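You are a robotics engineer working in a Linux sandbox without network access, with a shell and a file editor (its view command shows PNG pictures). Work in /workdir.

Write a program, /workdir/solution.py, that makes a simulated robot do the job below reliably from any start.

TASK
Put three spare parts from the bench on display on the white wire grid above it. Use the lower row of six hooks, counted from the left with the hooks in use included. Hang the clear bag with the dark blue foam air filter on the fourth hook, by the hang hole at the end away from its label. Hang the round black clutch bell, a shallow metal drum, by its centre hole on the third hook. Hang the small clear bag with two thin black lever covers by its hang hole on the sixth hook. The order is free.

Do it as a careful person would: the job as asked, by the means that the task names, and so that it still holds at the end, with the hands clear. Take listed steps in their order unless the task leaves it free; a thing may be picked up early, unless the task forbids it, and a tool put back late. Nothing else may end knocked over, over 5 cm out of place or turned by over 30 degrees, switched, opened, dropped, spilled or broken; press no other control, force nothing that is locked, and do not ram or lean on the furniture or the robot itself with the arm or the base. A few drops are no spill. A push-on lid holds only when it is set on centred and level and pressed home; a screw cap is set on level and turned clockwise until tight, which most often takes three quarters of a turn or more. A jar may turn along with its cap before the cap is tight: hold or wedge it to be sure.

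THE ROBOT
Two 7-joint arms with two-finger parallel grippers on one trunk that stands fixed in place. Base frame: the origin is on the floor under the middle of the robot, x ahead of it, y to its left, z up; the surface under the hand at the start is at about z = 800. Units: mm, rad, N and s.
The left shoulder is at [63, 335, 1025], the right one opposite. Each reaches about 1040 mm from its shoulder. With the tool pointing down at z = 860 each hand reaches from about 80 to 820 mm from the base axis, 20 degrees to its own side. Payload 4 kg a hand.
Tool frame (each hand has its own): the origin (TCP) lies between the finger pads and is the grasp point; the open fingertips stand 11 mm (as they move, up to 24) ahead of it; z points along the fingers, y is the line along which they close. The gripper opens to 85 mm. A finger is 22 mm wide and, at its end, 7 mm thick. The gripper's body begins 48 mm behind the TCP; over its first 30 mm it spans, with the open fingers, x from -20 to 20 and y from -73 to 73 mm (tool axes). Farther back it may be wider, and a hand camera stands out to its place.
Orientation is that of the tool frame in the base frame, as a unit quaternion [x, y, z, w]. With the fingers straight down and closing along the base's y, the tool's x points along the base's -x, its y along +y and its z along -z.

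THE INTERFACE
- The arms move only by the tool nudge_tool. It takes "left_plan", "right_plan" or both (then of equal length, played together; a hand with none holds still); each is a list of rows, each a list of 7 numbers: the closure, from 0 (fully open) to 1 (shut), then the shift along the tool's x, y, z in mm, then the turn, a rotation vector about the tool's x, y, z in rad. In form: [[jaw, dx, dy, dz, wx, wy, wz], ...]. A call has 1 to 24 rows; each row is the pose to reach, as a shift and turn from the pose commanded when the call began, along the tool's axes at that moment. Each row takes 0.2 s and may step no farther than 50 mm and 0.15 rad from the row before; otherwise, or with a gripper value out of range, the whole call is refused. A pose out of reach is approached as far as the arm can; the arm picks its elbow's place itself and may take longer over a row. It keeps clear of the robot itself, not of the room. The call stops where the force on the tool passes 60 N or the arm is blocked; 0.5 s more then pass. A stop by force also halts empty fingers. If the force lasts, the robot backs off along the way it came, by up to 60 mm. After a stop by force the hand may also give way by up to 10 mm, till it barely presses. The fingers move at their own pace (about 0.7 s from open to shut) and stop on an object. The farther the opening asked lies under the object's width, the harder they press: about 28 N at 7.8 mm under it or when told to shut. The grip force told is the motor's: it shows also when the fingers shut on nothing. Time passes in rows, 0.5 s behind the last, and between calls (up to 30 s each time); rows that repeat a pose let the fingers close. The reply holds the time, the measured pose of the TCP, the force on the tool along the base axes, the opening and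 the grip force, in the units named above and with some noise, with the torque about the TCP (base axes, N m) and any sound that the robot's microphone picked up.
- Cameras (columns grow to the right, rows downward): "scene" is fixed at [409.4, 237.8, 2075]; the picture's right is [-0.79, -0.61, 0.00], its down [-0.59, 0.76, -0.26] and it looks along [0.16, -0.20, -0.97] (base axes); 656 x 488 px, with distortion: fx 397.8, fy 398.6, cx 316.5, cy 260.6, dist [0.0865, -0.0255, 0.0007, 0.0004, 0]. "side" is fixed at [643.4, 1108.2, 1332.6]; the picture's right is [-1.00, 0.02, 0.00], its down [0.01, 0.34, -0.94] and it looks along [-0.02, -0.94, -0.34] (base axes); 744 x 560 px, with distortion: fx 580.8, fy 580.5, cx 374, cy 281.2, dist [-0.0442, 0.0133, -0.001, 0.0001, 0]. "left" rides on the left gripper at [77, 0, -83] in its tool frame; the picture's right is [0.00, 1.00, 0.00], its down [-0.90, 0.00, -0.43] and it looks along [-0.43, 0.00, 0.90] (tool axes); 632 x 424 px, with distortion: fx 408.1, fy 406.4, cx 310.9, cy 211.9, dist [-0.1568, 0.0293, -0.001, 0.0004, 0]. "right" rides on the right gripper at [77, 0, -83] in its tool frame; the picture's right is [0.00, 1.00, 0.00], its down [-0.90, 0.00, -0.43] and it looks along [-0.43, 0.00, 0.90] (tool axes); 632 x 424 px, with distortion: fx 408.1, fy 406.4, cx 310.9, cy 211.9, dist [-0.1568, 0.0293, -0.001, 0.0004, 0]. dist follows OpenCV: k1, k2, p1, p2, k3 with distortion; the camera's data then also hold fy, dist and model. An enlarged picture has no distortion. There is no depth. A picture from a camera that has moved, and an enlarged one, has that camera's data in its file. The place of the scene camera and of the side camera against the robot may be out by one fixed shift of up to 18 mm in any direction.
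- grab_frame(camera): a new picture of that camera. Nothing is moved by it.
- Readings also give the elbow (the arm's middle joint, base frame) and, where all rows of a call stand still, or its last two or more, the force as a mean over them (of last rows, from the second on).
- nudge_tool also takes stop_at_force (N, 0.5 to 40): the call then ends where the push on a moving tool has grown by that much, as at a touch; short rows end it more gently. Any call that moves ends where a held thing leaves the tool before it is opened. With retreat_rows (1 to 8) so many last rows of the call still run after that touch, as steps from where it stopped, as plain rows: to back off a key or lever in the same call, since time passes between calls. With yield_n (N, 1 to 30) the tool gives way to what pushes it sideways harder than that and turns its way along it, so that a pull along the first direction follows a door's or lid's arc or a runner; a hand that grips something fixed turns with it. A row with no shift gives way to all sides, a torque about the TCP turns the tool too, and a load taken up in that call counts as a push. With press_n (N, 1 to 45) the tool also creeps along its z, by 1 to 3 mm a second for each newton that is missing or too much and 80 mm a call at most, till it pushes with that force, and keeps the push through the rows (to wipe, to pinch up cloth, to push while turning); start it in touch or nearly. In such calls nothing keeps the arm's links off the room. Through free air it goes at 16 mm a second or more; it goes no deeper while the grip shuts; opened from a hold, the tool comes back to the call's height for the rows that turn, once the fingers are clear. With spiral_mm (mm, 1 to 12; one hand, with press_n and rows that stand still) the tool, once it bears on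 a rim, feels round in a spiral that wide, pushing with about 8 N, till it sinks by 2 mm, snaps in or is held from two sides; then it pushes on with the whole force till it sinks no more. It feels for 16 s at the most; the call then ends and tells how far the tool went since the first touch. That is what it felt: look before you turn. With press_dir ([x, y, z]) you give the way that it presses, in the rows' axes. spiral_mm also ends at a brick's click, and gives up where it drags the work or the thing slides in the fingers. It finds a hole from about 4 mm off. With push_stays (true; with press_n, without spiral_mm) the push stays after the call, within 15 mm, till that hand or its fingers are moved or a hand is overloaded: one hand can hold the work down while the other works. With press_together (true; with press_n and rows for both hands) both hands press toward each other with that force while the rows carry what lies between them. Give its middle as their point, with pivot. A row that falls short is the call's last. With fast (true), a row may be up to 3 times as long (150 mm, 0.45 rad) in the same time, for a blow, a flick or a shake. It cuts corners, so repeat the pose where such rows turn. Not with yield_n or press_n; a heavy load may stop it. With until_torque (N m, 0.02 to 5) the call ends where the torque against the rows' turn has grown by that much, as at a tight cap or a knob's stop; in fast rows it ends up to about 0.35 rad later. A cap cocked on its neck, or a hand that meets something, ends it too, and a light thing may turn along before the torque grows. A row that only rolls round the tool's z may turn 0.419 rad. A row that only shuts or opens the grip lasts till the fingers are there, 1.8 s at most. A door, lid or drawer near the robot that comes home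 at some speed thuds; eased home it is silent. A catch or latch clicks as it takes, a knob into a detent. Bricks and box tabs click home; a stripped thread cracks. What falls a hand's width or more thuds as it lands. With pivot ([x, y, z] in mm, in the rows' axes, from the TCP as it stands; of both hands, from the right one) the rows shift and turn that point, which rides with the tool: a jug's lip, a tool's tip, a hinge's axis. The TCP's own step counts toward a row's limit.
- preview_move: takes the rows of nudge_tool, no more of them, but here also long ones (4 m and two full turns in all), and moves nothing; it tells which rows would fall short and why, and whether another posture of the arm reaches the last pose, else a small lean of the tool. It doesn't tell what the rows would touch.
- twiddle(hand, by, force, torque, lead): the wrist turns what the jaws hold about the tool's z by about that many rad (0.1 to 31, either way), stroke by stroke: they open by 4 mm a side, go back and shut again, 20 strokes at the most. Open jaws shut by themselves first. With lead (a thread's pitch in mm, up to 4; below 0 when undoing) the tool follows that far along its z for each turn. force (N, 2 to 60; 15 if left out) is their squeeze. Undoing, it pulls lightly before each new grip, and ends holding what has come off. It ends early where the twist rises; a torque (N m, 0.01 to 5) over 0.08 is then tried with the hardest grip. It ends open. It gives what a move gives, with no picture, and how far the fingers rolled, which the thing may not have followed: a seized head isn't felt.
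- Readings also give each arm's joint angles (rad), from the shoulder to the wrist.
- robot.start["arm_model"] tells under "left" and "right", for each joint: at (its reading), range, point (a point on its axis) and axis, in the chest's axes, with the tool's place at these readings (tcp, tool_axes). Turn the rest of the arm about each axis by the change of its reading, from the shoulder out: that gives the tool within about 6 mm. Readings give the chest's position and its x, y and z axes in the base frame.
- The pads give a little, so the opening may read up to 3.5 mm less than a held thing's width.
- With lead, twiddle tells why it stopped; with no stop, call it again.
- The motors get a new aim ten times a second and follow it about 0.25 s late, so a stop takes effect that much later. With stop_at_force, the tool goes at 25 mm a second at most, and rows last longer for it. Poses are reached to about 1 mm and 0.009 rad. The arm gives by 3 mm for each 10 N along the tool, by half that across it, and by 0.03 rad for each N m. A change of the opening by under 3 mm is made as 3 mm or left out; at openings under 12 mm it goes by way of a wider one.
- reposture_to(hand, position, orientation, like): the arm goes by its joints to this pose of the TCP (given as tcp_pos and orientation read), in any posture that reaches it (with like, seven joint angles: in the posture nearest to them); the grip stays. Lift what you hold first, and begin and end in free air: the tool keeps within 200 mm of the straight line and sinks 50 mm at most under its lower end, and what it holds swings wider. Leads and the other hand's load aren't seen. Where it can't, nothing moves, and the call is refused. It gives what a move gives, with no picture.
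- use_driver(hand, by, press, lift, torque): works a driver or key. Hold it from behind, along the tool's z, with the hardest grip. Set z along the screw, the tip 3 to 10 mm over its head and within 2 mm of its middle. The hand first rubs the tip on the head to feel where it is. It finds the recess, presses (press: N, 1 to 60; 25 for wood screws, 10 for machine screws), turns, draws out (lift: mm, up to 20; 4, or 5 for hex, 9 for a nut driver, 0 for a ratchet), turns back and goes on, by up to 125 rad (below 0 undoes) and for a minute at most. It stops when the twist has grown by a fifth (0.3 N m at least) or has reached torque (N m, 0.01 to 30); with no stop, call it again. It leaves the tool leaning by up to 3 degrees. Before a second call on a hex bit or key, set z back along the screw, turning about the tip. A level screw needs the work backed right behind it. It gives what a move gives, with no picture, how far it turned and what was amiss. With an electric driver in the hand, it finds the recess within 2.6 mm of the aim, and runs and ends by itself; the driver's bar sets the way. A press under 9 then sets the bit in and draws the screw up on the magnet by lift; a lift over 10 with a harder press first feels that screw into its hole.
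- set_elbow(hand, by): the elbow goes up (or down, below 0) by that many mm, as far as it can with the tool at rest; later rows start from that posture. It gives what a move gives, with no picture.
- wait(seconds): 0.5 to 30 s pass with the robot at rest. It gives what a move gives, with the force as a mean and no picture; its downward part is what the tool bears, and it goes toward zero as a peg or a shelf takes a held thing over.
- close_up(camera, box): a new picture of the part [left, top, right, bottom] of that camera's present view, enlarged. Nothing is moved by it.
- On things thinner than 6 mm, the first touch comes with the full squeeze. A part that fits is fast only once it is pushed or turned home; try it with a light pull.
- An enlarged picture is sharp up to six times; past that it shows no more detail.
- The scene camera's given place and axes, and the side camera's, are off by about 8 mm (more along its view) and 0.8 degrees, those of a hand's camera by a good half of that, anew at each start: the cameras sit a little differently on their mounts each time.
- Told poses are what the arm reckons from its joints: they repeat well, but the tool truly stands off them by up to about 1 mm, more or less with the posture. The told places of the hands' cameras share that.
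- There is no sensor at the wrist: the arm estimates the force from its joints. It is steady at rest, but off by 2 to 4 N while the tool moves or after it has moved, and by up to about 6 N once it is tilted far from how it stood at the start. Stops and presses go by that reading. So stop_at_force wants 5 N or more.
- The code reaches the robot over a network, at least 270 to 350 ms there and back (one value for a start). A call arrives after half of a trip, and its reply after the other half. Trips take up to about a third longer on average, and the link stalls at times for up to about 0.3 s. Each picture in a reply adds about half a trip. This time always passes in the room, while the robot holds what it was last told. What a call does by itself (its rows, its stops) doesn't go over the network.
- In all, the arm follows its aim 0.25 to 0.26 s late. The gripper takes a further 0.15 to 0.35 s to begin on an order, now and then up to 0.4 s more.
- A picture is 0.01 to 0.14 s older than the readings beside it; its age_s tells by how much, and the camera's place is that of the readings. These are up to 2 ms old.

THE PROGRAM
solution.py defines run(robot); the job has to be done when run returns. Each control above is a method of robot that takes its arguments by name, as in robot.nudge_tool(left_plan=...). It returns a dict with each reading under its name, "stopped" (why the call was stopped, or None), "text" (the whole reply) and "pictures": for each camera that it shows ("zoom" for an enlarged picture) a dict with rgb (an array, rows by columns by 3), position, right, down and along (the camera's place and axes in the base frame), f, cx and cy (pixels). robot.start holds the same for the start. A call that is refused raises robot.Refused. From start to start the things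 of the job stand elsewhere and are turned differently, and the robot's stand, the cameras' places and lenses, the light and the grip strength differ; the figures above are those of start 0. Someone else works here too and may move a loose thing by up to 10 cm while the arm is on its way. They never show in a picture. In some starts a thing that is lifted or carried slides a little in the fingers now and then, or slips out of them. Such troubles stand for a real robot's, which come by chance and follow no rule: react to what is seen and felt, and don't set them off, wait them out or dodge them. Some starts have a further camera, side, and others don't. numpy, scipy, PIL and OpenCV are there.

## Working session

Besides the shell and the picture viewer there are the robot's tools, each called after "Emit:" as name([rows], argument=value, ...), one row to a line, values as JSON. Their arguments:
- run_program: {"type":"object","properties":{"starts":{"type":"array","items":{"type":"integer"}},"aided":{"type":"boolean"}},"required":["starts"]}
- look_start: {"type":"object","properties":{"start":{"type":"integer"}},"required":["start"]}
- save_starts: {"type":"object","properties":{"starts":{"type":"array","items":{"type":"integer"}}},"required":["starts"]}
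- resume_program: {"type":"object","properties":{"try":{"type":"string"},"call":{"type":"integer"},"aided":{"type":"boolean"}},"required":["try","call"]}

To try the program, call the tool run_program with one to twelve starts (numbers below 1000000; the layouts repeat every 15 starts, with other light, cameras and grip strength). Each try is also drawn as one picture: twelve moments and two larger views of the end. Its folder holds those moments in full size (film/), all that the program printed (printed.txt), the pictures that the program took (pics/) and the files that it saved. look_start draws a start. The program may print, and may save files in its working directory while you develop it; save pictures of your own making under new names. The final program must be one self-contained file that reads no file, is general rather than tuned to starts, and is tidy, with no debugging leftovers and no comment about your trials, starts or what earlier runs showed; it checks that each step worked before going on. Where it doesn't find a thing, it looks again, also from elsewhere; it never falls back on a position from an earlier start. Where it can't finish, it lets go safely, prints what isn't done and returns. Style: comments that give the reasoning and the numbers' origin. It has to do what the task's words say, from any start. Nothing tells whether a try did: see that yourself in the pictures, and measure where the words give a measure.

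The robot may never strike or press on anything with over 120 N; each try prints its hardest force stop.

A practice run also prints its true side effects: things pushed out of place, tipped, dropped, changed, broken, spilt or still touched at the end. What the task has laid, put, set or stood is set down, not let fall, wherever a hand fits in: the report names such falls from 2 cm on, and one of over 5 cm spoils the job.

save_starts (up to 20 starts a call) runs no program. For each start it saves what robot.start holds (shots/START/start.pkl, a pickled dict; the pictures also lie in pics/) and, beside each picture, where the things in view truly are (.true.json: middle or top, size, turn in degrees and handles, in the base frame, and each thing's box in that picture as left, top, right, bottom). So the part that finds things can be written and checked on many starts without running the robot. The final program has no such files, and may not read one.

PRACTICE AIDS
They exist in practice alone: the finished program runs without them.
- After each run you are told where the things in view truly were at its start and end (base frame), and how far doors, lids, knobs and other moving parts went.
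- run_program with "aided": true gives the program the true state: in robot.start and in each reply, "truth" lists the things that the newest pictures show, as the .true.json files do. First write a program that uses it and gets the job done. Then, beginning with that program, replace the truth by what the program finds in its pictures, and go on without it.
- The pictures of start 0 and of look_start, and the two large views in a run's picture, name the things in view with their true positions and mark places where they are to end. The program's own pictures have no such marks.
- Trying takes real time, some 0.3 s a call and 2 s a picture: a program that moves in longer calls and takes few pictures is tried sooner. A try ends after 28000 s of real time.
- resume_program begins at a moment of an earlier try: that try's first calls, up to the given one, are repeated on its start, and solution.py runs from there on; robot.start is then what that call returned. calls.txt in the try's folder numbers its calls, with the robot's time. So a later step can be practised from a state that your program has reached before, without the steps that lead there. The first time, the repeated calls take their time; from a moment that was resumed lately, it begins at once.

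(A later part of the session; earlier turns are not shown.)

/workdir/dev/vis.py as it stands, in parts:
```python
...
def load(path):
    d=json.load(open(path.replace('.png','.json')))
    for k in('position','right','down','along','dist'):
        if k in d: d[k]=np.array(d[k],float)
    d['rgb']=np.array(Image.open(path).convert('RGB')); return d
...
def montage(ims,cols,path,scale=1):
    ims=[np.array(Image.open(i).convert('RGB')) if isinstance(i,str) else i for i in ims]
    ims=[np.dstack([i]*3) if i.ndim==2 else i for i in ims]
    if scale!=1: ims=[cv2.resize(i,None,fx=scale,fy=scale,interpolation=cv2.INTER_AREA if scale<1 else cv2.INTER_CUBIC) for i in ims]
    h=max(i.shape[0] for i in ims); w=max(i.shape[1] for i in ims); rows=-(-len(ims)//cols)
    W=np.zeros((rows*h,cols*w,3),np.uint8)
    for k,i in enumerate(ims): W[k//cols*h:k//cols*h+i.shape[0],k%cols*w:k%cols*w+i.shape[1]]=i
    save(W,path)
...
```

Emit:
run_program(starts=[0], aided=true)

```text
start 0: the program ran to its end; ended at 25 s after 18 calls; force stops 0; side effects: filter bag is still touched; picture: runs/005_start0/film.png
truly, at the start (base frame, mm): air filter pack middle [546.0, 310.0, 808.0], turned -90.0 degrees; fourth lower bench hook top [980.0, 75.0, 1130.0], turned -90.0 degrees; clutch bell middle [331.0, 458.0, 812.0], turned 50.0 degrees; third lower bench hook top [980.0, 225.0, 1130.0], turned -90.0 degrees; lever cover pack middle [322.0, -79.0, 808.0], turned -111.0 degrees; sixth lower bench hook top [980.0, -225.0, 1130.0], turned -90.0 degrees
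truly, at the end (base frame, mm): air filter pack middle [747.0, 200.0, 1106.0], turned -90.0 degrees; fourth lower bench hook top [980.0, 75.0, 1130.0], turned -90.0 degrees; clutch bell middle [331.0, 458.0, 812.0], turned 50.0 degrees; third lower bench hook top [980.0, 225.0, 1130.0], turned -90.0 degrees; lever cover pack middle [322.0, -79.0, 808.0], turned -111.0 degrees; sixth lower bench hook top [980.0, -225.0, 1130.0], turned -90.0 degrees; rear brake pad pack middle [970.0, 377.0, 1063.0], turned -87.0 degrees; 842 drive belt pack middle [980.0, 75.0, 1341.0], turned -90.0 degrees; front brake pad pack middle [970.0, 377.0, 1363.0], turned -88.0 degrees; stock tray middle [840.0, 270.0, 822.0], turned -179.0 degrees; 790 drive belt pack middle [975.0, -75.0, 1048.0], turned -90.0 degrees; front brake pad pack middle [1000.0, 377.0, 1363.0], turned -92.0 degrees; 743 drive belt pack middle [587.0, 161.0, 811.0], turned -83.0 degrees; bearing pack middle [968.0, 524.0, 1049.0], turned -92.0 degrees; microfibre cloth middle [690.0, -111.0, 805.0], its own corners [[679.0, -66.0, 808.0], [535.0, -234.0, 811.0], [822.0, -256.0, 804.0], [830.0, 30.0, 804.0]], 91% lying open; bearing pack middle [988.0, 524.0, 1349.0], turned -89.0 degrees
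truly, parts that move: plugs drawer slides from 0 (shut) to 330 (open) mm: 0 at the start, 0 to 0 on the way, 0 at the end; brakes drawer slides from 0 (shut) to 330 (open) mm: 0 at the start, 0 to 0 on the way, 0 at the end
left -> [ 546.  310. 1050.] err [0.2 1.  0.7] 0.003 None F [0.0, -0.4, 0.3] w 85.0 q [0.304, 0.445, 0.433, 1.3, -0.182, 1.438, 1.682]
left -> [586. 310. 900.] err [ 0.5 -1.  -0.8] 0.006 None F [0.4, 0.7, -0.4] w 85.0 q [0.452, 0.724, 0.738, 1.454, -0.51, 1.162, 0.37]
left -> [586. 310. 850.] err [-0.6  0.3  0.4] 0.007 None F [-0.3, 0.6, 1.0] w 85.0 q [0.436, 0.778, 0.696, 1.525, -0.55, 1.035, 0.398]
left -> [586. 310. 810.] err [-0.6 -0.1  9.8] 0.008 stopped in row 5 (left hand): the force on the tool changed by as much as was asked; the commanded pose now lies on the row's line, as far along as the tool got F [-0.7, 0.8, 2.0] w 85.0 q [0.426, 0.831, 0.681, 1.538, -0.586, 0.991, 0.424]
grip 0.3 80.0 27.6
left -> [586. 310. 900.] err [-0.7  0.4 -2.4] 0.003 None F [0.1, 1.3, -0.7] w 80.0 q [0.447, 0.721, 0.723, 1.461, -0.496, 1.15, 0.356]
{'name': 'air filter pack', 'centre': [546.0, 311.0, 884.0], 'size': [118.0, 220.0, 17.0], 'yaw': -90.0, 'tilt': 0, 'foot_top_z': [875.0, 892.0]}
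left -> [ 750  200 1150] err [-1.   0.3  0.7] 0.007 None F [1.5, -0.9, -2.1] w 80.0 q [0.848, 0.417, 0.787, 1.669, -0.539, 0.079, 0.225]
{'name': 'air filter pack', 'centre': [747.0, 201.0, 1107.0], 'size': [118.0, 220.0, 17.0], 'yaw': -90.0, 'tilt': 68, 'foot_top_z': [1001.0, 1212.0]}
right -> [ 600 -300 1200] err [-124.2   84.5   -1.9] 0.789 None F [0.5, -0.5, -0.5] w 85.0 q [-0.353, 0.674, -1.63, 0.981, 0.782, 2.047, 3.061]
right -> [ 850 -330 1180] err [-327.9  100.4   14.3] 2.692 None F [-0.2, -0.1, -1.1] w 85.0 q [-0.272, 0.684, -1.168, 0.691, 0.456, 2.051, 3.058]
```

```bash
cd /workdir/dev; ls ../runs/005_start0/pics/*.png; python3 -c "
from vis import *
montage(sorted(glob.glob('../runs/005_start0/pics/*.png'))[4:-1],3,'/tmp/a.png',.9)
"
```

```text
../runs/005_start0/pics/000_left.png
../runs/005_start0/pics/000_right.png
../runs/005_start0/pics/000_scene.png
../runs/005_start0/pics/000_side.png
../runs/005_start0/pics/004_left.png
../runs/005_start0/pics/007_left.png
../runs/005_start0/pics/008_zoom.png
../runs/005_start0/pics/011_left.png
../runs/005_start0/pics/013_left.png
../runs/005_start0/pics/014_zoom.png
../runs/005_start0/pics/017_left.png
../runs/005_start0/pics/018_side.png
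../runs/005_start0/pics/022_right.png
```

View /tmp/a.png

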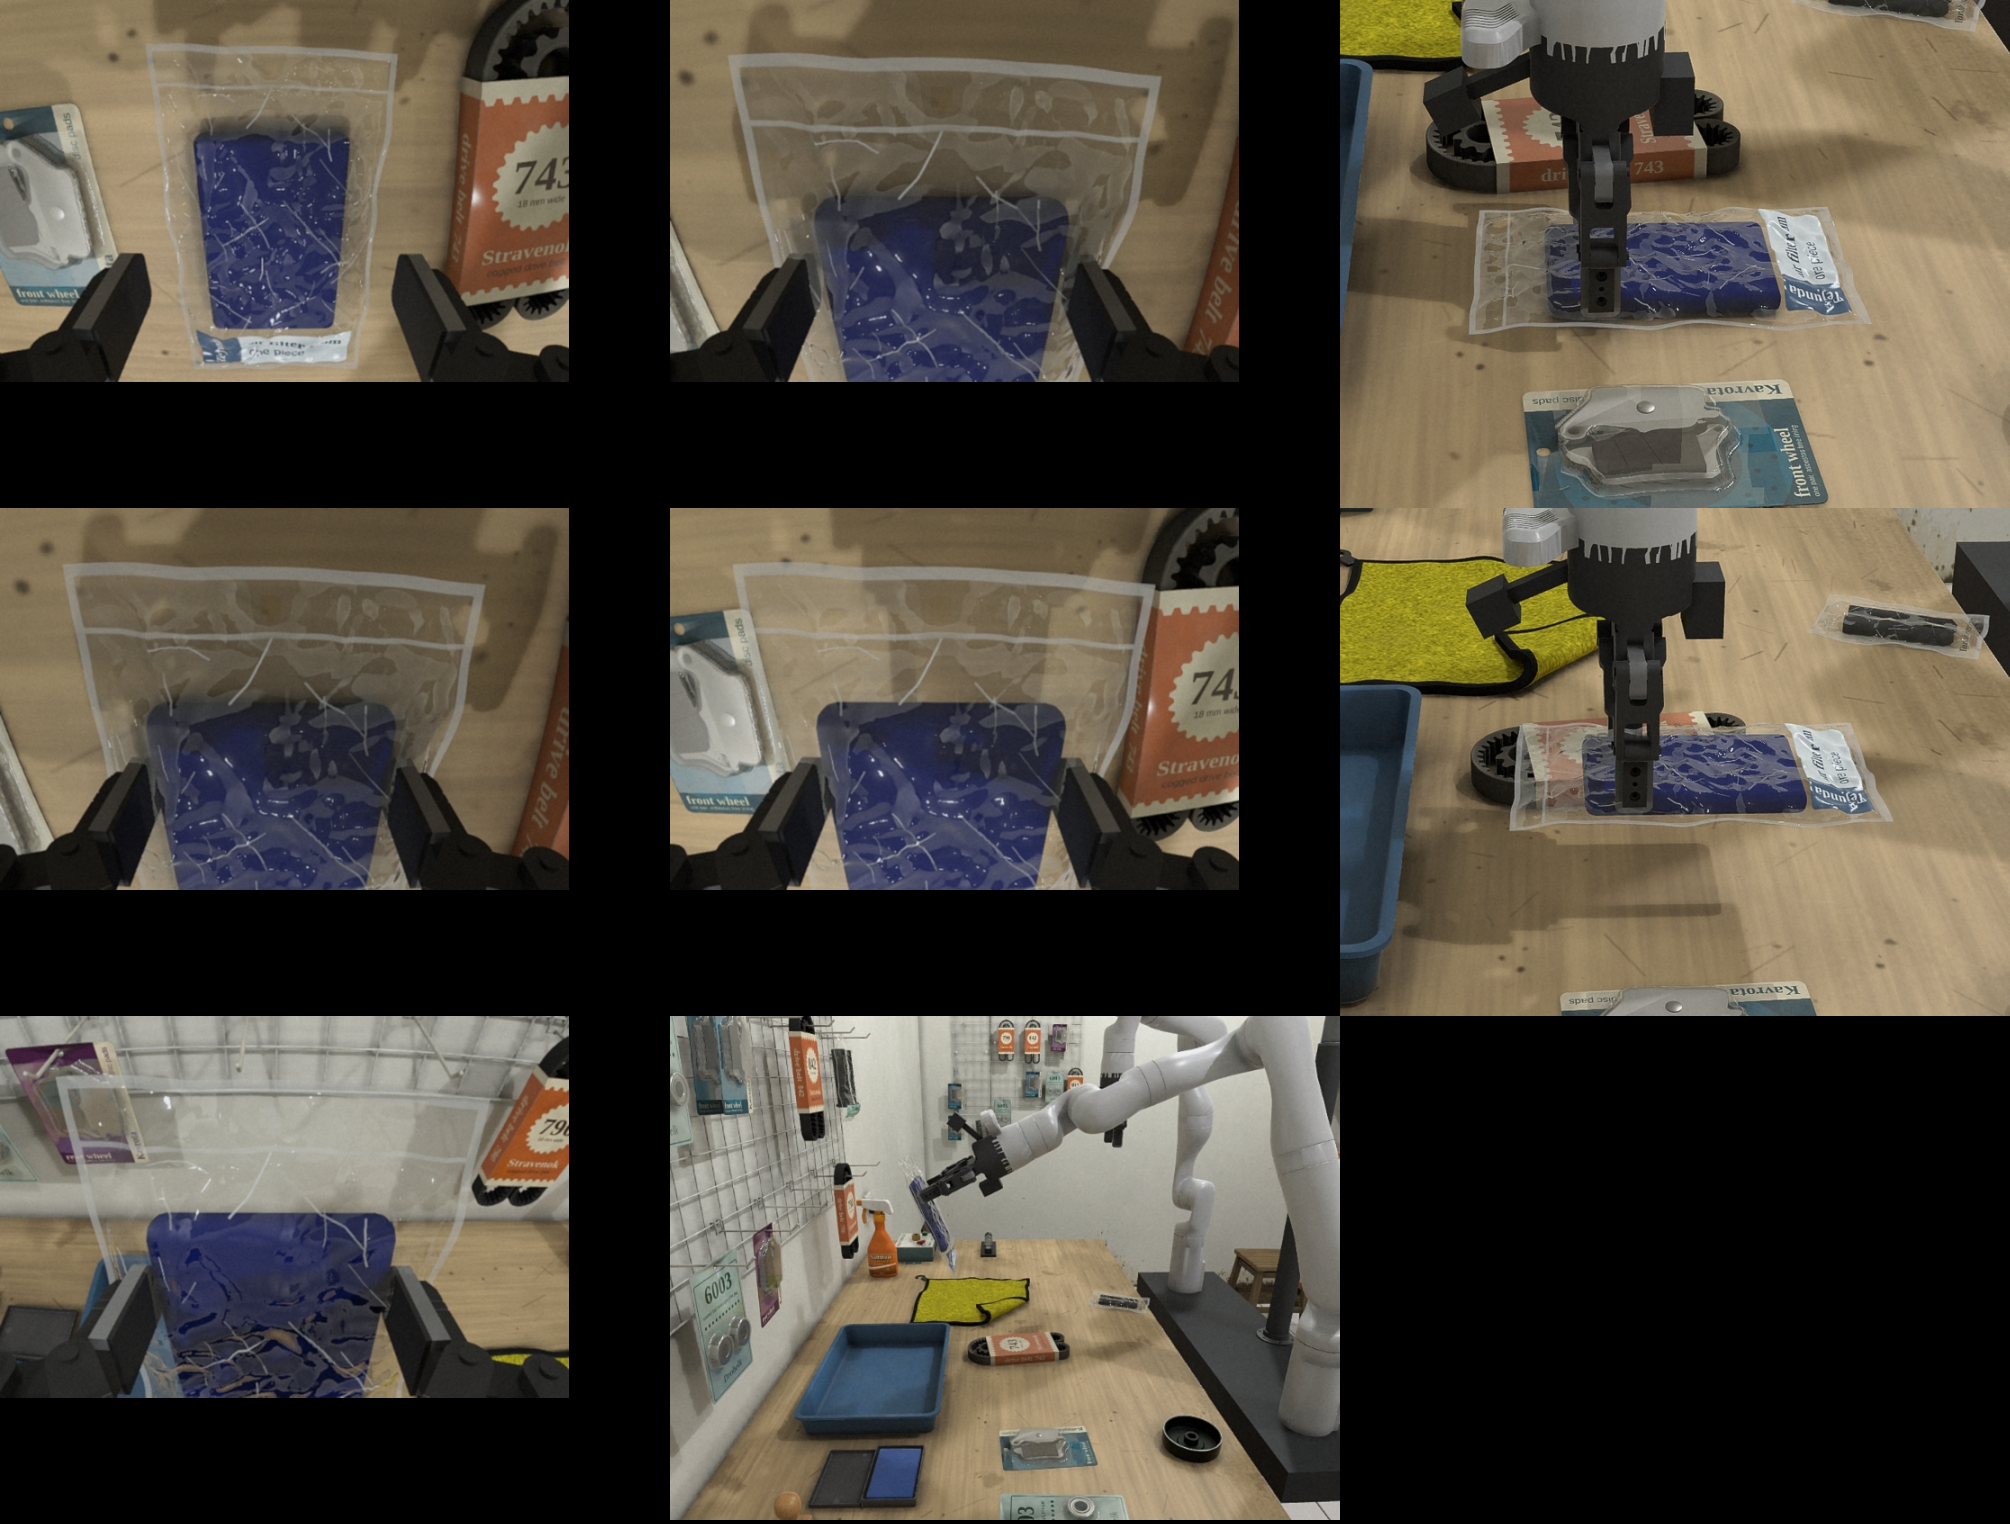

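```bash
cd /workdir; cat > dev/lib1.py <<'EOF'
import numpy as np, cv2, pickle, math
from scipy.spatial.transform import Rotation as Rot
D=math.pi/180
def wrap(a): return (a+math.pi)%(2*math.pi)-math.pi
def att(yaw,pitch=0.,roll=0.):
    return Rot.from_euler('ZYX',[yaw,-pitch,roll]).as_matrix()@np.diag([1.,-1,-1])
SH={'left':np.array([63,335.]),'right':np.array([63,-335.])}
class Bot:
    def __init__(s,robot):
        s.r=robot; s.last=dict(robot.start); s.jaw={h:1-robot.start[h+'_width']/85 if robot.start[h+'_width']<84 else 0. for h in('left','right')}; s.n=0
    def pose(s,h):
        return np.array(s.last[h+'_tcp_pos'],float),Rot.from_quat(s.last[h+'_orientation']).as_matrix()
    def upd(s,r):
        s.last.update(r); return r
    def play(s,h,path,**kw):
        while path:
            p0,R0=s.pose(h); part,path=path[:20],path[20:]
            rows=[[s.jaw[h],*map(float,R0.T@(p-p0)),*map(float,Rot.from_matrix(R0.T@R).as_rotvec())] for p,R in part]
            r=s.upd(s.r.nudge_tool(**{h+'_plan':rows},**kw))
            if r['stopped']: break
        p,R=part[-1]; p1,R1=s.pose(h)
        print(h,'->',np.round(p,1),'err',np.round(p1-p,1),round(np.linalg.norm(Rot.from_matrix(R1.T@R).as_rotvec()),3),r['stopped'] and r['stopped'][:60],'F',r.get(h+'_ft_force'),'w',r.get(h+'_width'),'q',r.get(h+'_joint angles'))
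        return r
    def move(s,h,p,R=None,step=40,turn=.12,**kw):
        p0,R0=s.pose(h); p=np.array(p,float)
        if R is None: R=R0
        w=Rot.from_matrix(R@R0.T).as_rotvec()
        n=max(1,math.ceil(np.linalg.norm(p-p0)/step),math.ceil(np.linalg.norm(w)/turn))
        return s.play(h,[(p0+(p-p0)*k/n,Rot.from_rotvec(w*k/n).as_matrix()@R0) for k in range(1,n+1)],**kw)
    def go(s,h,p,yaw,pitch=0.,step=40,turn=.12,**kw):
        p0,R0=s.pose(h); p=np.array(p,float)
        y=R0[:,1]; yaw0=math.atan2(y[0],-y[1]); hd=np.array([math.cos(yaw0),math.sin(yaw0),0]); pitch0=math.atan2(R0[:,2]@hd,-R0[2,2])
        f0=math.atan2(*(p0[:2]-SH[h])[::-1]); f1=math.atan2(*(p[:2]-SH[h])[::-1])
        a0=wrap(yaw0-f0); q=s.last[h+'_joint angles']; q7=q[6]*(-1 if h=='left' else 1)
        if abs(a0)>2 and abs(q7)>2 and a0*q7<0: a0+=2*math.pi*np.sign(q7)
        y0=f0+a0; y1=f1+wrap(yaw-f1)
        n=max(1,math.ceil(np.linalg.norm(p-p0)/step),math.ceil(math.hypot(y1-y0,pitch-pitch0)/turn))
        return s.play(h,[(p0+(p-p0)*k/n,att(y0+(y1-y0)*k/n,pitch0+(pitch-pitch0)*k/n)) for k in range(1,n+1)],**kw)
    def grip(s,h,j):
        s.jaw[h]=j
        r=s.upd(s.r.nudge_tool(**{h+'_plan':[[j,0,0,0,0,0,0]]*2}))
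        print('grip',j,r[h+'_width'],r[h+'_grip_force'])
        return r
    def keep(s,r,name):
        s.n+=1
        pickle.dump({**{k:v for k,v in s.last.items() if k!='pictures'},**r},open(f'x{s.n:02d}_{name}.pkl','wb'))
    def pic(s,cam,name):
        r=s.r.grab_frame(camera=cam); s.keep(r,name); return r
    def zoom(s,cam,box,name):
        r=s.r.close_up(camera=cam,box=[int(v) for v in box]); s.keep(r,name); return r
def truth(r,name):
    return [x for x in r['truth'] if x['name'].startswith(name)][0]
CAM=np.array([77,0,-83.]); AL=np.array([-.428,0,.904])
def aim(p,R,dist): return np.array(p,float)-R@(CAM+AL*dist)
EOF
cat dev/lib1.py > solution.py; cat >> solution.py <<'EOF'
def run(robot):
    b=Bot(robot)
    f=truth(robot.start,'air'); c=truth(robot.start,'clutch'); l=truth(robot.start,'lever')
    H={k:np.array(truth(robot.start,n)['top']) for k,n in((3,'third'),(4,'fourth'),(6,'sixth'))}
    # calibration views
    for h,sg,ctr in(('left',1,[560,300,800]),('right',-1,[600,-100,800])):
        for yaw,pitch,d in((200,0,330),(270,10,300),(320,25,350),(360,10,300),(410,25,300)):
            R=att(sg*yaw*D,pitch*D); b.go(h,aim(ctr,R,d),sg*yaw*D,pitch*D); b.pic(h,'cal_'+h)
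        b.go(h,[400,sg*420,1150],0)
    def bag(h,t,name,off):
        yaw=(t['yaw']+90)*D; u=np.array([math.cos(yaw),math.sin(yaw),0]); ctr=np.array(t['centre'])
        b.go(h,ctr+[0,0,200],yaw)
        R=att(yaw,20*D); b.go(h,aim(ctr,R,260),yaw,20*D); b.pic(h,name+'_top')
        b.go(h,ctr+u*off+[0,0,45],yaw); b.pic(h,name+'_near')
        b.zoom(h,[210,30,410,164],name+'_hole')
        b.go(h,ctr+[0,0,200],yaw)
    bag('left',f,'filter',45)
    b.go('left',aim(c['centre'],att(0,20*D),200),0,20*D); b.pic('left','bell')
    b.go('left',[400,420,1150],0)
    bag('right',l,'lever',10)
    for h,ys in(('right',(-350,-200,-50)),('left',(100,250,400,550))):
        b.go(h,[550,ys[0],1150],0,40*D)
        for y in ys:
            b.go(h,[680,y,1200],0,80*D); b.pic(h,'wall_'+h)
        k=6 if h=='right' else 4
        tip=H[k]+[-55,0,10]
        for yaw,pitch,d in((0,80,200),(35,90,170),(-35,90,170),(0,65,150)):
            R=att(yaw*D,pitch*D); b.go(h,aim(tip+[0,0,-25],R,d),yaw*D,pitch*D); b.pic(h,'hook_'+h)
        b.go(h,[550,ys[0]*3 if h=='left' else -420,1150],0,40*D)
EOF
```

```text
(no output)
```

Emit:
run_program(starts=[0,3,6,8], aided=true)

```text
start 0: the program ran to its end; ended at 113 s after 73 calls; force stops 0; side effects: none; picture: runs/006_start0/film.png
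truly, at the start (base frame, mm): air filter pack middle [546.0, 310.0, 808.0], turned -90.0 degrees; fourth lower bench hook top [980.0, 75.0, 1130.0], turned -90.0 degrees; clutch bell middle [331.0, 458.0, 812.0], turned 50.0 degrees; third lower bench hook top [980.0, 225.0, 1130.0], turned -90.0 degrees; lever cover pack middle [322.0, -79.0, 808.0], turned -111.0 degrees; sixth lower bench hook top [980.0, -225.0, 1130.0], turned -90.0 degrees
truly, at the end (base frame, mm): air filter pack middle [546.0, 310.0, 808.0], turned -90.0 degrees; fourth lower bench hook top [980.0, 75.0, 1130.0], turned -90.0 degrees; clutch bell middle [331.0, 458.0, 812.0], turned 50.0 degrees; third lower bench hook top [980.0, 225.0, 1130.0], turned -90.0 degrees; lever cover pack middle [322.0, -79.0, 808.0], turned -111.0 degrees; sixth lower bench hook top [980.0, -225.0, 1130.0], turned -90.0 degrees; indicator bulb middle [650.0, -476.0, 832.0], turned 180.0 degrees; indicator bulb middle [650.0, -511.0, 832.0], turned 180.0 degrees; blackened bulb middle [650.0, -546.0, 832.0], turned 180.0 degrees; 743 drive belt pack middle [587.0, 161.0, 811.0], turned -83.0 degrees; bulb rack middle [650.0, -530.0, 812.0], turned 180.0 degrees; front brake pad pack middle [557.0, 456.0, 805.0], turned -87.0 degrees; tester power switch middle [858.0, -442.0, 857.0], turned to -12.0 degrees (shut -12.0, open 12.0); rear brake pad pack middle [970.0, 377.0, 1063.0], turned -87.0 degrees; test button middle [858.0, -537.0, 856.0], slid to -0.0 (shut 0.0, open 4.0); stock tray middle [840.0, 270.0, 822.0], turned -179.0 degrees
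truly, parts that move: plugs drawer slides from 0 (shut) to 330 (open) mm: 0 at the start, 0 to 0 on the way, 0 at the end; sundries drawer slides from 0 (shut) to 330 (open) mm: 0 at the start, 0 to 0 on the way, 0 at the end; degreaser spray bottle trigger turns from 0 (shut) to 20 (open) degrees: -0 at the start, -0 to -0 on the way, -0 at the end; brakes drawer slides from 0 (shut) to 330 (open) mm: 0 at the start, 0 to 0 on the way, 0 at the end; tester power switch turns from -12 (shut) to 12 (open) degrees: -12 at the start, -12 to -12 on the way, -12 at the end; test button slides from 0 (shut) to 4 (open) mm: -0 at the start, -0 to -0 on the way, -0 at the end
.3 -0.1  0.4] 0.005 None F [2.7, 0.6, -1.5] w 85.0 q [2.208, -0.216, 2.19, 2.082, -0.093, -0.471, 0.253]
right -> [ 680. -200. 1200.] err [-0.6  0.3 -0.3] 0.006 None F [2.4, 0.1, -0.1] w 85.0 q [2.752, -0.274, 2.26, 2.012, -0.82, -0.707, 0.833]
right -> [ 680.  -50. 1200.] err [ 0.5 -0.4  0.9] 0.008 None F [2.5, 1.2, -0.6] w 85.0 q [3.053, -0.641, 1.929, 1.778, -0.991, -1.269, 1.222]
right -> [ 830.2 -225.  1140.5] err [-1.7 -0.4  0.3] 0.004 None F [2.6, 1.3, -1.3] w 85.0 q [2.676, -0.85, 1.988, 1.677, -0.653, -0.892, 1.218]
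right -> [ 867.1 -265.5 1110.8] err [-0.7 -0.7 -1.1] 0.005 None F [0.8, 0.2, -0.3] w 85.0 q [2.332, -1.398, 1.599, 1.412, 0.161, 0.009, 1.234]
right -> [ 867.1 -184.5 1110.8] err [  0.4 -10.9   0.2] 0.165 None F [2.5, 1.1, -0.5] w 85.0 q [3.058, -1.332, 1.726, 1.281, -0.281, -1.614, 1.497]
right -> [ 871.9 -225.  1125.6] err [-0.1  0.7  0.8] 0.011 None F [2.1, 1.1, -3.4] w 85.0 q [2.726, -1.21, 1.417, 1.333, -0.92, -1.164, 2.049]
right -> [ 550. -420. 1150.] err [ 1.3 -1.   0.7] 0.006 None F [1.7, 1.4, -0.7] w 85.0 q [1.99, -1.054, 0.833, 1.78, -1.744, -1.639, 2.285]
left -> [ 550.  100. 1150.] err [-0.1 -0.6 -0.5] 0.009 None F [1.5, -0.4, -1.5] w 85.0 q [1.665, 0.724, 1.897, 1.616, -0.819, 1.07, 0.204]
left -> [ 680.  100. 1200.] err [-0.3  0.7  1.2] 0.005 None F [2.4, -0.6, 1.5] w 85.0 q [1.545, 0.939, 1.763, 1.874, -2.117, 0.405, 1.236]
left -> [ 680.  250. 1200.] err [ 0.5 -0.2 -0.6] 0.011 None F [2.1, -2.4, -0.3] w 85.0 q [1.278, 0.885, 1.876, 2.065, -2.265, 0.866, 1.55]
left -> [ 680.  400. 1200.] err [ 0.2 -0.4  1.2] 0.007 None F [3.6, -2.1, -1.1] w 85.0 q [0.862, 0.745, 1.78, 2.061, -2.217, 1.171, 1.74]
left -> [ 680.  550. 1200.] err [-1.9 -0.2 -0.5] 0.006 None F [2.1, -1.8, 0.6] w 85.0 q [0.335, 0.712, 1.543, 1.899, -2.18, 1.391, 1.815]
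left -> [ 830.2   75.  1140.5] err [2.5 0.2 1.4] 0.009 None F [2.7, -1.0, -0.8] w 85.0 q [1.134, 1.033, 1.37, 1.456, -2.306, 0.23, 1.323]
left -> [ 867.1   34.5 1110.8] err [-0.8  0.4 -0.9] 0.002 None F [2.3, -1.3, -1.0] w 85.0 q [0.78, 1.381, 0.852, 0.213, -2.423, -1.23, 1.627]
left -> [ 867.1  115.5 1110.8] err [ 0.4 -0.2  0.3] 0.002 None F [2.2, -0.9, 0.5] w 85.0 q [0.681, 1.503, 1.785, 1.449, -3.06, 1.396, 1.346]
left -> [ 871.9   75.  1125.6] err [-0.5  0.3 -0.1] 0.008 None F [2.7, -0.6, -1.5] w 85.0 q [0.944, 1.29, 1.902, 1.114, -1.744, 0.885, 0.297]
left -> [ 550.  300. 1150.] err [-0.6 -1.   0.7] 0.006 None F [1.9, 0.0, -0.1] w 85.0 q [1.206, 0.822, 2.231, 1.824, -1.234, 1.449, 0.976]

start 3: the program ran to its end; ended at 130 s after 75 calls; force stops 0; side effects: none; picture: runs/006_start3/film.png
truly, at the start (base frame, mm): air filter pack middle [624.0, 269.0, 808.0], turned 93.0 degrees; fourth lower bench hook top [980.0, 25.0, 1130.0], turned -90.0 degrees; clutch bell middle [305.0, 363.0, 812.0], turned 163.0 degrees; third lower bench hook top [980.0, 175.0, 1130.0], turned -90.0 degrees; lever cover pack middle [383.0, 54.0, 808.0], turned -81.0 degrees; sixth lower bench hook top [980.0, -275.0, 1130.0], turned -90.0 degrees
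truly, at the end (base frame, mm): air filter pack middle [624.0, 269.0, 808.0], turned 93.0 degrees; fourth lower bench hook top [980.0, 25.0, 1130.0], turned -90.0 degrees; clutch bell middle [305.0, 363.0, 812.0], turned 163.0 degrees; third lower bench hook top [980.0, 175.0, 1130.0], turned -90.0 degrees; lever cover pack middle [383.0, 54.0, 808.0], turned -81.0 degrees; sixth lower bench hook top [980.0, -275.0, 1130.0], turned -90.0 degrees; indicator bulb middle [650.0, -526.0, 832.0], turned 180.0 degrees; indicator bulb middle [650.0, -561.0, 832.0], turned 180.0 degrees; front brake pad pack middle [586.0, 406.0, 805.0], turned -87.0 degrees; blackened bulb middle [650.0, -596.0, 832.0], turned 180.0 degrees; bulb rack middle [650.0, -580.0, 812.0], turned 180.0 degrees; 743 drive belt pack middle [616.0, 111.0, 811.0], turned -83.0 degrees; rear brake pad pack middle [970.0, 327.0, 1063.0], turned -87.0 degrees; tester power switch middle [858.0, -492.0, 857.0], turned to -12.0 degrees (shut -12.0, open 12.0); bearing pack middle [578.0, 559.0, 806.0], turned -93.0 degrees
truly, parts that move: plugs drawer slides from 0 (shut) to 330 (open) mm: 0 at the start, 0 to 0 on the way, 0 at the end; brakes drawer slides from 0 (shut) to 330 (open) mm: 0 at the start, 0 to 0 on the way, 0 at the end; tester power switch turns from -12 (shut) to 12 (open) degrees: -12 at the start, -12 to -12 on the way, -12 at the end; degreaser spray bottle trigger turns from 0 (shut) to 20 (open) degrees: -0 at the start, -0 to -0 on the way, -0 at the end; test button slides from 0 (shut) to 4 (open) mm: -0 at the start, -0 to -0 on the way, -0 at the end
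-3.6] w 85.2 q [2.199, -0.216, 2.183, 2.082, -0.082, -0.469, 0.253]
right -> [ 680. -200. 1200.] err [ 0.7 -0.8  0.7] 0.008 None F [-0.6, 0.9, -3.1] w 85.2 q [2.761, -0.279, 2.262, 2.009, -0.827, -0.721, 0.841]
right -> [ 680.  -50. 1200.] err [0.9 0.8 0.8] 0.006 None F [-3.1, 1.7, -3.3] w 85.2 q [3.063, -0.648, 1.927, 1.766, -1.0, -1.283, 1.229]
right -> [ 830.2 -275.  1140.5] err [-0.3 -0.1 -0.9] 0.006 None F [-1.9, 1.7, -3.8] w 85.2 q [2.545, -0.855, 1.958, 1.707, -0.593, -0.806, 1.204]
right -> [ 867.1 -315.5 1110.8] err [-0.3 -0.2  0.6] 0.008 None F [-1.8, 3.6, -2.7] w 85.2 q [2.271, -1.421, 1.567, 1.351, 0.127, 0.136, 1.302]
right -> [ 867.1 -234.5 1110.8] err [ 0.4 -3.3  0.1] 0.037 None F [-1.6, 1.5, -3.7] w 85.2 q [3.056, -1.391, 1.637, 1.213, -0.201, -1.696, 1.573]
right -> [ 871.9 -275.  1125.6] err [-0.  -0.4  0.4] 0.008 None F [0.1, 2.5, -2.9] w 85.2 q [2.644, -1.292, 1.281, 1.363, -0.881, -1.199, 2.171]
right -> [ 550. -420. 1150.] err [-0.2  0.2  0.8] 0.004 None F [1.4, 1.2, -1.9] w 85.2 q [2.044, -1.105, 0.773, 1.792, -1.689, -1.73, 2.257]
left -> [ 550.  100. 1150.] err [ 1.   1.6 -1.5] 0.005 None F [-1.0, -1.9, -0.8] w 85.2 q [0.019, 0.225, -0.801, 1.576, 0.766, 0.995, -1.068]
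left -> [ 680.  100. 1200.] err [ 0.1 -1.1 -0.4] 0.004 None F [-0.9, -3.3, -1.3] w 85.2 q [0.431, 0.326, -0.264, 1.833, 2.032, 0.791, -2.217]
left -> [ 680.  250. 1200.] err [-0.5 -0.9  0.4] 0.007 None F [-0.7, -4.3, -2.0] w 85.2 q [0.037, 0.18, -0.241, 2.026, 2.585, 0.532, -2.651]
left -> [ 680.  400. 1200.] err [ 0.2  0.5 -0.1] 0.006 None F [-1.8, -4.2, -0.3] w 85.2 q [-1.084, 0.339, -1.082, 2.011, 3.079, 0.426, -2.789]
left -> [ 680.  550. 1200.] err [-1.7 -0.3  0.1] 0.005 None F [-1.8, -4.3, -0.8] w 85.2 q [-1.466, 0.714, -1.401, 1.838, 3.004, 0.206, -2.299]
left -> [ 830.2   25.  1140.5] err [3.7 2.2 1.6] 0.006 None F [-1.9, -4.6, -1.3] w 85.2 q [0.115, 0.944, -0.993, 1.295, 2.293, 1.082, -1.785]
left -> [ 867.1  -15.5 1110.8] err [-5.5  5.7  3.1] 0.087 None F [-1.5, -2.8, 0.6] w 85.2 q [0.726, 1.428, -0.761, 0.082, 2.285, 1.311, -1.484]
left -> [ 867.1   65.5 1110.8] err [ 0.3 -0.5 -0.2] 0.005 None F [-1.8, -2.2, -3.0] w 85.2 q [-0.398, 1.351, -1.471, 1.368, 3.028, 0.347, -1.705]
left -> [ 871.9   25.  1125.6] err [-0.6 -0.8  0.5] 0.005 None F [-1.8, -3.1, 0.1] w 85.2 q [0.155, 1.014, -1.091, 0.934, 1.906, 1.012, -1.279]
left -> [ 550.  300. 1150.] err [-0.6  0.1  0. ] 0.005 None F [0.3, -2.2, -1.0] w 85.2 q [-1.093, 0.621, -1.939, 1.775, 1.145, 1.189, -0.997]

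start 6: the program ran to its end; ended at 125 s after 75 calls; force stops 0; side effects: none; picture: runs/006_start6/film.png
truly, at the start (base frame, mm): air filter pack middle [623.0, 260.0, 808.0], turned -90.0 degrees; fourth lower bench hook top [1030.0, 25.0, 1130.0], turned -90.0 degrees; clutch bell middle [486.0, 42.0, 812.0], turned -166.0 degrees; third lower bench hook top [1030.0, 175.0, 1130.0], turned -90.0 degrees; lever cover pack middle [421.0, -134.0, 808.0], turned 86.0 degrees; sixth lower bench hook top [1030.0, -275.0, 1130.0], turned -90.0 degrees
truly, at the end (base frame, mm): air filter pack middle [623.0, 260.0, 808.0], turned -90.0 degrees; fourth lower bench hook top [1030.0, 25.0, 1130.0], turned -90.0 degrees; clutch bell middle [486.0, 42.0, 812.0], turned -166.0 degrees; third lower bench hook top [1030.0, 175.0, 1130.0], turned -90.0 degrees; lever cover pack middle [421.0, -134.0, 808.0], turned 86.0 degrees; sixth lower bench hook top [1030.0, -275.0, 1130.0], turned -90.0 degrees; indicator bulb middle [700.0, -527.0, 832.0], turned 180.0 degrees; front brake pad pack middle [634.0, 406.0, 805.0], turned -87.0 degrees; indicator bulb middle [700.0, -562.0, 832.0], turned 180.0 degrees; blackened bulb middle [700.0, -597.0, 832.0], turned 180.0 degrees; 743 drive belt pack middle [664.0, 111.0, 811.0], turned -83.0 degrees; bulb rack middle [700.0, -580.0, 812.0], turned 180.0 degrees; bearing pack middle [626.0, 559.0, 806.0], turned -93.0 degrees
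truly, parts that move: plugs drawer slides from 0 (shut) to 330 (open) mm: 0 at the start, 0 to 0 on the way, 0 at the end; brakes drawer slides from 0 (shut) to 330 (open) mm: 0 at the start, 0 to 0 on the way, 0 at the end; sundries drawer slides from 0 (shut) to 330 (open) mm: 0 at the start, 0 to 0 on the way, 0 at the end; degreaser spray bottle trigger turns from 0 (shut) to 20 (open) degrees: -0 at the start, -0 to -0 on the way, -0 at the end; tester power switch turns from -12 (shut) to 12 (open) degrees: -12 at the start, -12 to -12 on the way, -12 at the end; test button slides from 0 (shut) to 4 (open) mm: -0 at the start, -0 to -0 on the way, -0 at the end
6 None F [-4.1, 1.5, 4.4] w 85.2 q [1.972, -0.414, 1.758, 2.093, -0.468, -0.572, 0.782]
right -> [ 680. -200. 1200.] err [-0.2  0.6 -0.1] 0.006 None F [-3.8, 1.1, 2.4] w 85.2 q [2.592, -0.37, 1.99, 2.014, -0.871, -0.831, 0.97]
right -> [ 680.  -50. 1200.] err [-0.2  0.   1.1] 0.003 None F [-3.0, 2.0, 3.1] w 85.2 q [3.065, -0.628, 1.948, 1.772, -1.009, -1.26, 1.22]
right -> [ 880.2 -275.  1140.5] err [0.4 0.3 0. ] 0.004 None F [-3.7, 1.9, 1.6] w 85.2 q [2.628, -0.915, 2.019, 1.517, -0.623, -0.716, 1.286]
right -> [ 917.1 -315.5 1110.8] err [-0.   1.2 -1.2] 0.004 None F [-3.0, 2.7, 4.7] w 85.2 q [2.389, -1.429, 1.593, 1.114, 0.033, 0.258, 1.396]
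right -> [ 917.1 -234.5 1110.8] err [ 0.3 -7.5  0.8] 0.102 None F [-2.4, 3.7, 4.6] w 85.2 q [3.061, -1.353, 1.756, 1.072, -0.276, -1.471, 1.517]
right -> [ 921.9 -275.  1125.6] err [ 0.3 -0.6 -0. ] 0.003 None F [-2.4, 0.9, 3.0] w 85.2 q [2.709, -1.22, 1.463, 1.133, -1.023, -1.0, 2.227]
right -> [ 550. -420. 1150.] err [-0.5  0.1 -0.5] 0.005 None F [-1.5, -0.1, 1.9] w 85.2 q [1.927, -1.002, 0.881, 1.799, -1.791, -1.539, 2.288]
left -> [ 550.  100. 1150.] err [1.2 0.5 1.1] 0.005 None F [0.1, -0.7, -1.7] w 85.2 q [1.709, 0.604, 1.777, 1.618, -0.632, 0.955, 0.066]
left -> [ 680.  100. 1200.] err [-0.5  0.8  0.1] 0.004 None F [0.8, -1.0, -3.5] w 85.2 q [1.454, 0.501, 1.194, 1.876, -0.756, -0.283, 0.215]
left -> [ 680.  250. 1200.] err [ 0.1 -1.3  0.1] 0.007 None F [1.0, -1.3, -2.0] w 85.2 q [0.97, 0.213, 0.864, 2.056, -0.195, -0.447, -0.005]
left -> [ 680.  400. 1200.] err [-0.1  0.2 -1.6] 0.011 None F [2.0, -0.6, -3.9] w 85.2 q [0.326, 0.176, 0.641, 2.049, 0.646, -0.553, -0.616]
left -> [ 680.  550. 1200.] err [-1.   0.4  1.4] 0.005 None F [1.6, -1.7, -2.2] w 85.2 q [-0.08, 0.333, 0.702, 1.878, 1.091, -0.904, -1.005]
left -> [ 880.2   25.  1140.5] err [ 4.   0.8 -1.3] 0.006 None F [0.5, -1.0, -2.9] w 85.2 q [0.979, 1.019, 1.1, 1.143, -0.232, 0.047, -0.641]
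left -> [ 917.1  -15.5 1110.8] err [-11.3  14.5   8.6] 0.192 None F [2.2, -0.9, -3.0] w 85.2 q [0.724, 1.403, 1.641, 0.058, -0.204, 1.11, -1.358]
left -> [ 917.1   65.5 1110.8] err [-0.7 -0.2 -0.2] 0.002 None F [-1.0, 0.3, -3.1] w 85.2 q [0.457, 1.016, 0.696, 1.189, 0.595, -0.937, -1.038]
left -> [ 921.9   25.  1125.6] err [ 0.7  0.  -0.3] 0.005 None F [0.4, -1.3, -1.5] w 85.2 q [0.45, 0.958, -0.099, 0.649, 0.916, 0.637, -0.956]
left -> [ 550.  300. 1150.] err [-0.2  0.7  0.1] 0.005 None F [0.0, -0.2, -1.8] w 85.2 q [-0.202, -0.035, -0.281, 1.791, 0.065, 0.688, -0.12]

start 8: the program ran to its end; ended at 117 s after 73 calls; force stops 0; side effects: none; picture: runs/006_start8/film.png
truly, at the start (base frame, mm): air filter pack middle [520.0, 360.0, 808.0], turned -90.0 degrees; fourth lower bench hook top [980.0, 125.0, 1130.0], turned -90.0 degrees; clutch bell middle [312.0, 379.0, 812.0], turned 71.0 degrees; third lower bench hook top [980.0, 275.0, 1130.0], turned -90.0 degrees; lever cover pack middle [430.0, 44.0, 808.0], turned 169.0 degrees; sixth lower bench hook top [980.0, -175.0, 1130.0], turned -90.0 degrees
truly, at the end (base frame, mm): air filter pack middle [520.0, 360.0, 808.0], turned -90.0 degrees; fourth lower bench hook top [980.0, 125.0, 1130.0], turned -90.0 degrees; clutch bell middle [312.0, 379.0, 812.0], turned 71.0 degrees; third lower bench hook top [980.0, 275.0, 1130.0], turned -90.0 degrees; lever cover pack middle [430.0, 44.0, 808.0], turned 169.0 degrees; sixth lower bench hook top [980.0, -175.0, 1130.0], turned -90.0 degrees; indicator bulb middle [650.0, -426.0, 832.0], turned 180.0 degrees; indicator bulb middle [650.0, -461.0, 832.0], turned 180.0 degrees; blackened bulb middle [650.0, -496.0, 832.0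], turned 180.0 degrees; 743 drive belt pack middle [561.0, 211.0, 811.0], turned -83.0 degrees; bulb rack middle [650.0, -480.0, 812.0], turned 180.0 degrees; front brake pad pack middle [531.0, 506.0, 805.0], turned -87.0 degrees; tester power switch middle [858.0, -392.0, 857.0], turned to -12.0 degrees (shut -12.0, open 12.0); stock tray middle [814.0, 320.0, 822.0], turned -179.0 degrees; test button middle [858.0, -487.0, 856.0], slid to -0.0 (shut 0.0, open 4.0); rear brake pad pack middle [970.0, 427.0, 1063.0], turned -87.0 degrees
truly, parts that move: plugs drawer slides from 0 (shut) to 330 (open) mm: 0 at the start, 0 to 0 on the way, 0 at the end; sundries drawer slides from 0 (shut) to 330 (open) mm: 0 at the start, 0 to 0 on the way, 0 at the end; tester power switch turns from -12 (shut) to 12 (open) degrees: -12 at the start, -12 to -12 on the way, -12 at the end; degreaser spray bottle trigger turns from 0 (shut) to 20 (open) degrees: -0 at the start, -0 to -0 on the way, -0 at the end; test button slides from 0 (shut) to 4 (open) mm: -0 at the start, -0 to -0 on the way, -0 at the end
 err [0.6 0.6 0.4] 0.006 None F [-3.7, 2.4, 2.1] w 85.1 q [1.011, 0.335, 1.37, 2.08, 0.688, -0.632, -0.864]
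right -> [ 680. -200. 1200.] err [-0.5  0.   0.4] 0.004 None F [-2.3, 2.3, 2.8] w 85.1 q [1.433, 0.529, 1.497, 2.018, 0.353, -0.387, -0.845]
right -> [ 680.  -50. 1200.] err [ 0.3 -0.2  0.6] 0.004 None F [-1.9, 2.5, 5.3] w 85.1 q [1.576, 0.763, 1.471, 1.772, 0.183, -0.072, -0.953]
right -> [ 830.2 -175.  1140.5] err [ 0.2  2.1 -0.3] 0.008 None F [-2.6, 2.6, 4.1] w 85.1 q [0.949, 0.817, 1.117, 1.623, 0.323, -0.382, -1.007]
right -> [ 867.1 -215.5 1110.8] err [ 0.3 -2.1 -0.1] 0.004 None F [-3.5, 0.7, 2.1] w 85.1 q [0.328, 0.97, 0.86, 1.431, 0.66, -1.316, -1.086]
right -> [ 867.1 -134.5 1110.8] err [-0.1  0.7  0. ] 0.005 None F [-0.7, 3.3, 3.7] w 85.1 q [0.972, 1.52, 1.852, 0.873, -0.412, 0.75, -1.211]
right -> [ 871.9 -175.  1125.6] err [-0.4  1.   0.5] 0.008 None F [-1.1, 3.0, 3.9] w 85.1 q [0.607, 0.702, 0.613, 1.265, -0.347, 0.157, -0.049]
right -> [ 550. -420. 1150.] err [ 0.4 -1.3  1.2] 0.005 None F [-0.2, 2.0, 1.9] w 85.1 q [0.209, -0.023, 0.51, 1.772, -0.278, 0.74, 0.449]
left -> [ 550.  100. 1150.] err [ 0.2 -0.4 -0.9] 0.005 None F [0.5, 0.6, -0.1] w 85.1 q [2.847, -0.262, 1.974, 1.621, 0.866, 1.035, -1.114]
left -> [ 680.  100. 1200.] err [-0.3 -0.5  0.1] 0.005 None F [-0.3, 1.8, -0.7] w 85.1 q [3.07, -0.415, 2.25, 1.862, 2.101, 0.97, -2.098]
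left -> [ 680.  250. 1200.] err [-0.7  0.   0.2] 0.004 None F [0.5, 0.7, -0.4] w 85.1 q [2.402, -0.311, 1.984, 2.059, 2.426, 0.682, -2.313]
left -> [ 680.  400. 1200.] err [0.4 0.8 0.3] 0.003 None F [0.6, 2.0, -1.1] w 85.1 q [1.817, -0.525, 1.656, 2.063, 2.688, 0.503, -2.234]
left -> [ 680.  550. 1200.] err [ 0.   0.7 -0.1] 0.006 None F [0.0, 1.4, -0.6] w 85.1 q [1.592, -0.806, 1.595, 1.892, 2.672, 0.243, -1.885]
left -> [ 830.2  125.  1140.5] err [1.5 0.7 0. ] 0.003 None F [-0.1, 1.3, 0.1] w 85.1 q [2.913, -0.918, 1.979, 1.55, 2.417, 1.042, -1.824]
left -> [ 867.1   84.5 1110.8] err [-23.8  27.   19.6] 0.427 None F [1.3, 2.0, -1.8] w 85.1 q [3.056, -1.216, 1.691, 1.388, 2.656, 1.47, -1.607]
left -> [ 867.1  165.5 1110.8] err [-0.  -0.  -0.9] 0.012 None F [1.6, 0.3, 1.6] w 85.1 q [2.498, -1.45, 1.515, 1.464, 2.759, 0.234, -1.288]
left -> [ 871.9  125.  1125.6] err [-0.5  0.7  0.9] 0.007 None F [0.4, 2.0, -0.5] w 85.1 q [2.941, -1.061, 1.719, 1.208, 2.075, 1.065, -1.237]
left -> [ 550.  300. 1150.] err [-0.2 -0.6 -1. ] 0.01 None F [-0.1, 1.2, -0.8] w 85.1 q [2.098, -0.784, 1.025, 1.831, 1.285, 1.41, -1.1]
```

```bash
cd /workdir/dev; cat >> vis.py <<'EOF'
def pk(pattern):
    out=[]
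    for f in sorted(glob.glob(pattern)):
        r=pickle.load(open(f,'rb')); p=list(r['pictures'].values())[0]; p['read']=r; p['file']=f; out.append(p)
    return out
EOF
python3 -c "
from vis import *
ims=[p['rgb'] for n in ('filter_near','filter_hole','lever_near','lever_hole') for p in pk(f'../runs/006_start*/x*_{n}.pkl')]
montage(ims,4,'/tmp/a.png',.75)
ims=[p['rgb'] for s in (0,6) for p in pk(f'../runs/006_start{s}/x*_hook_*.pkl')]
montage(ims,4,'/tmp/b.png',.75)
"
```

```text
(no output)
```

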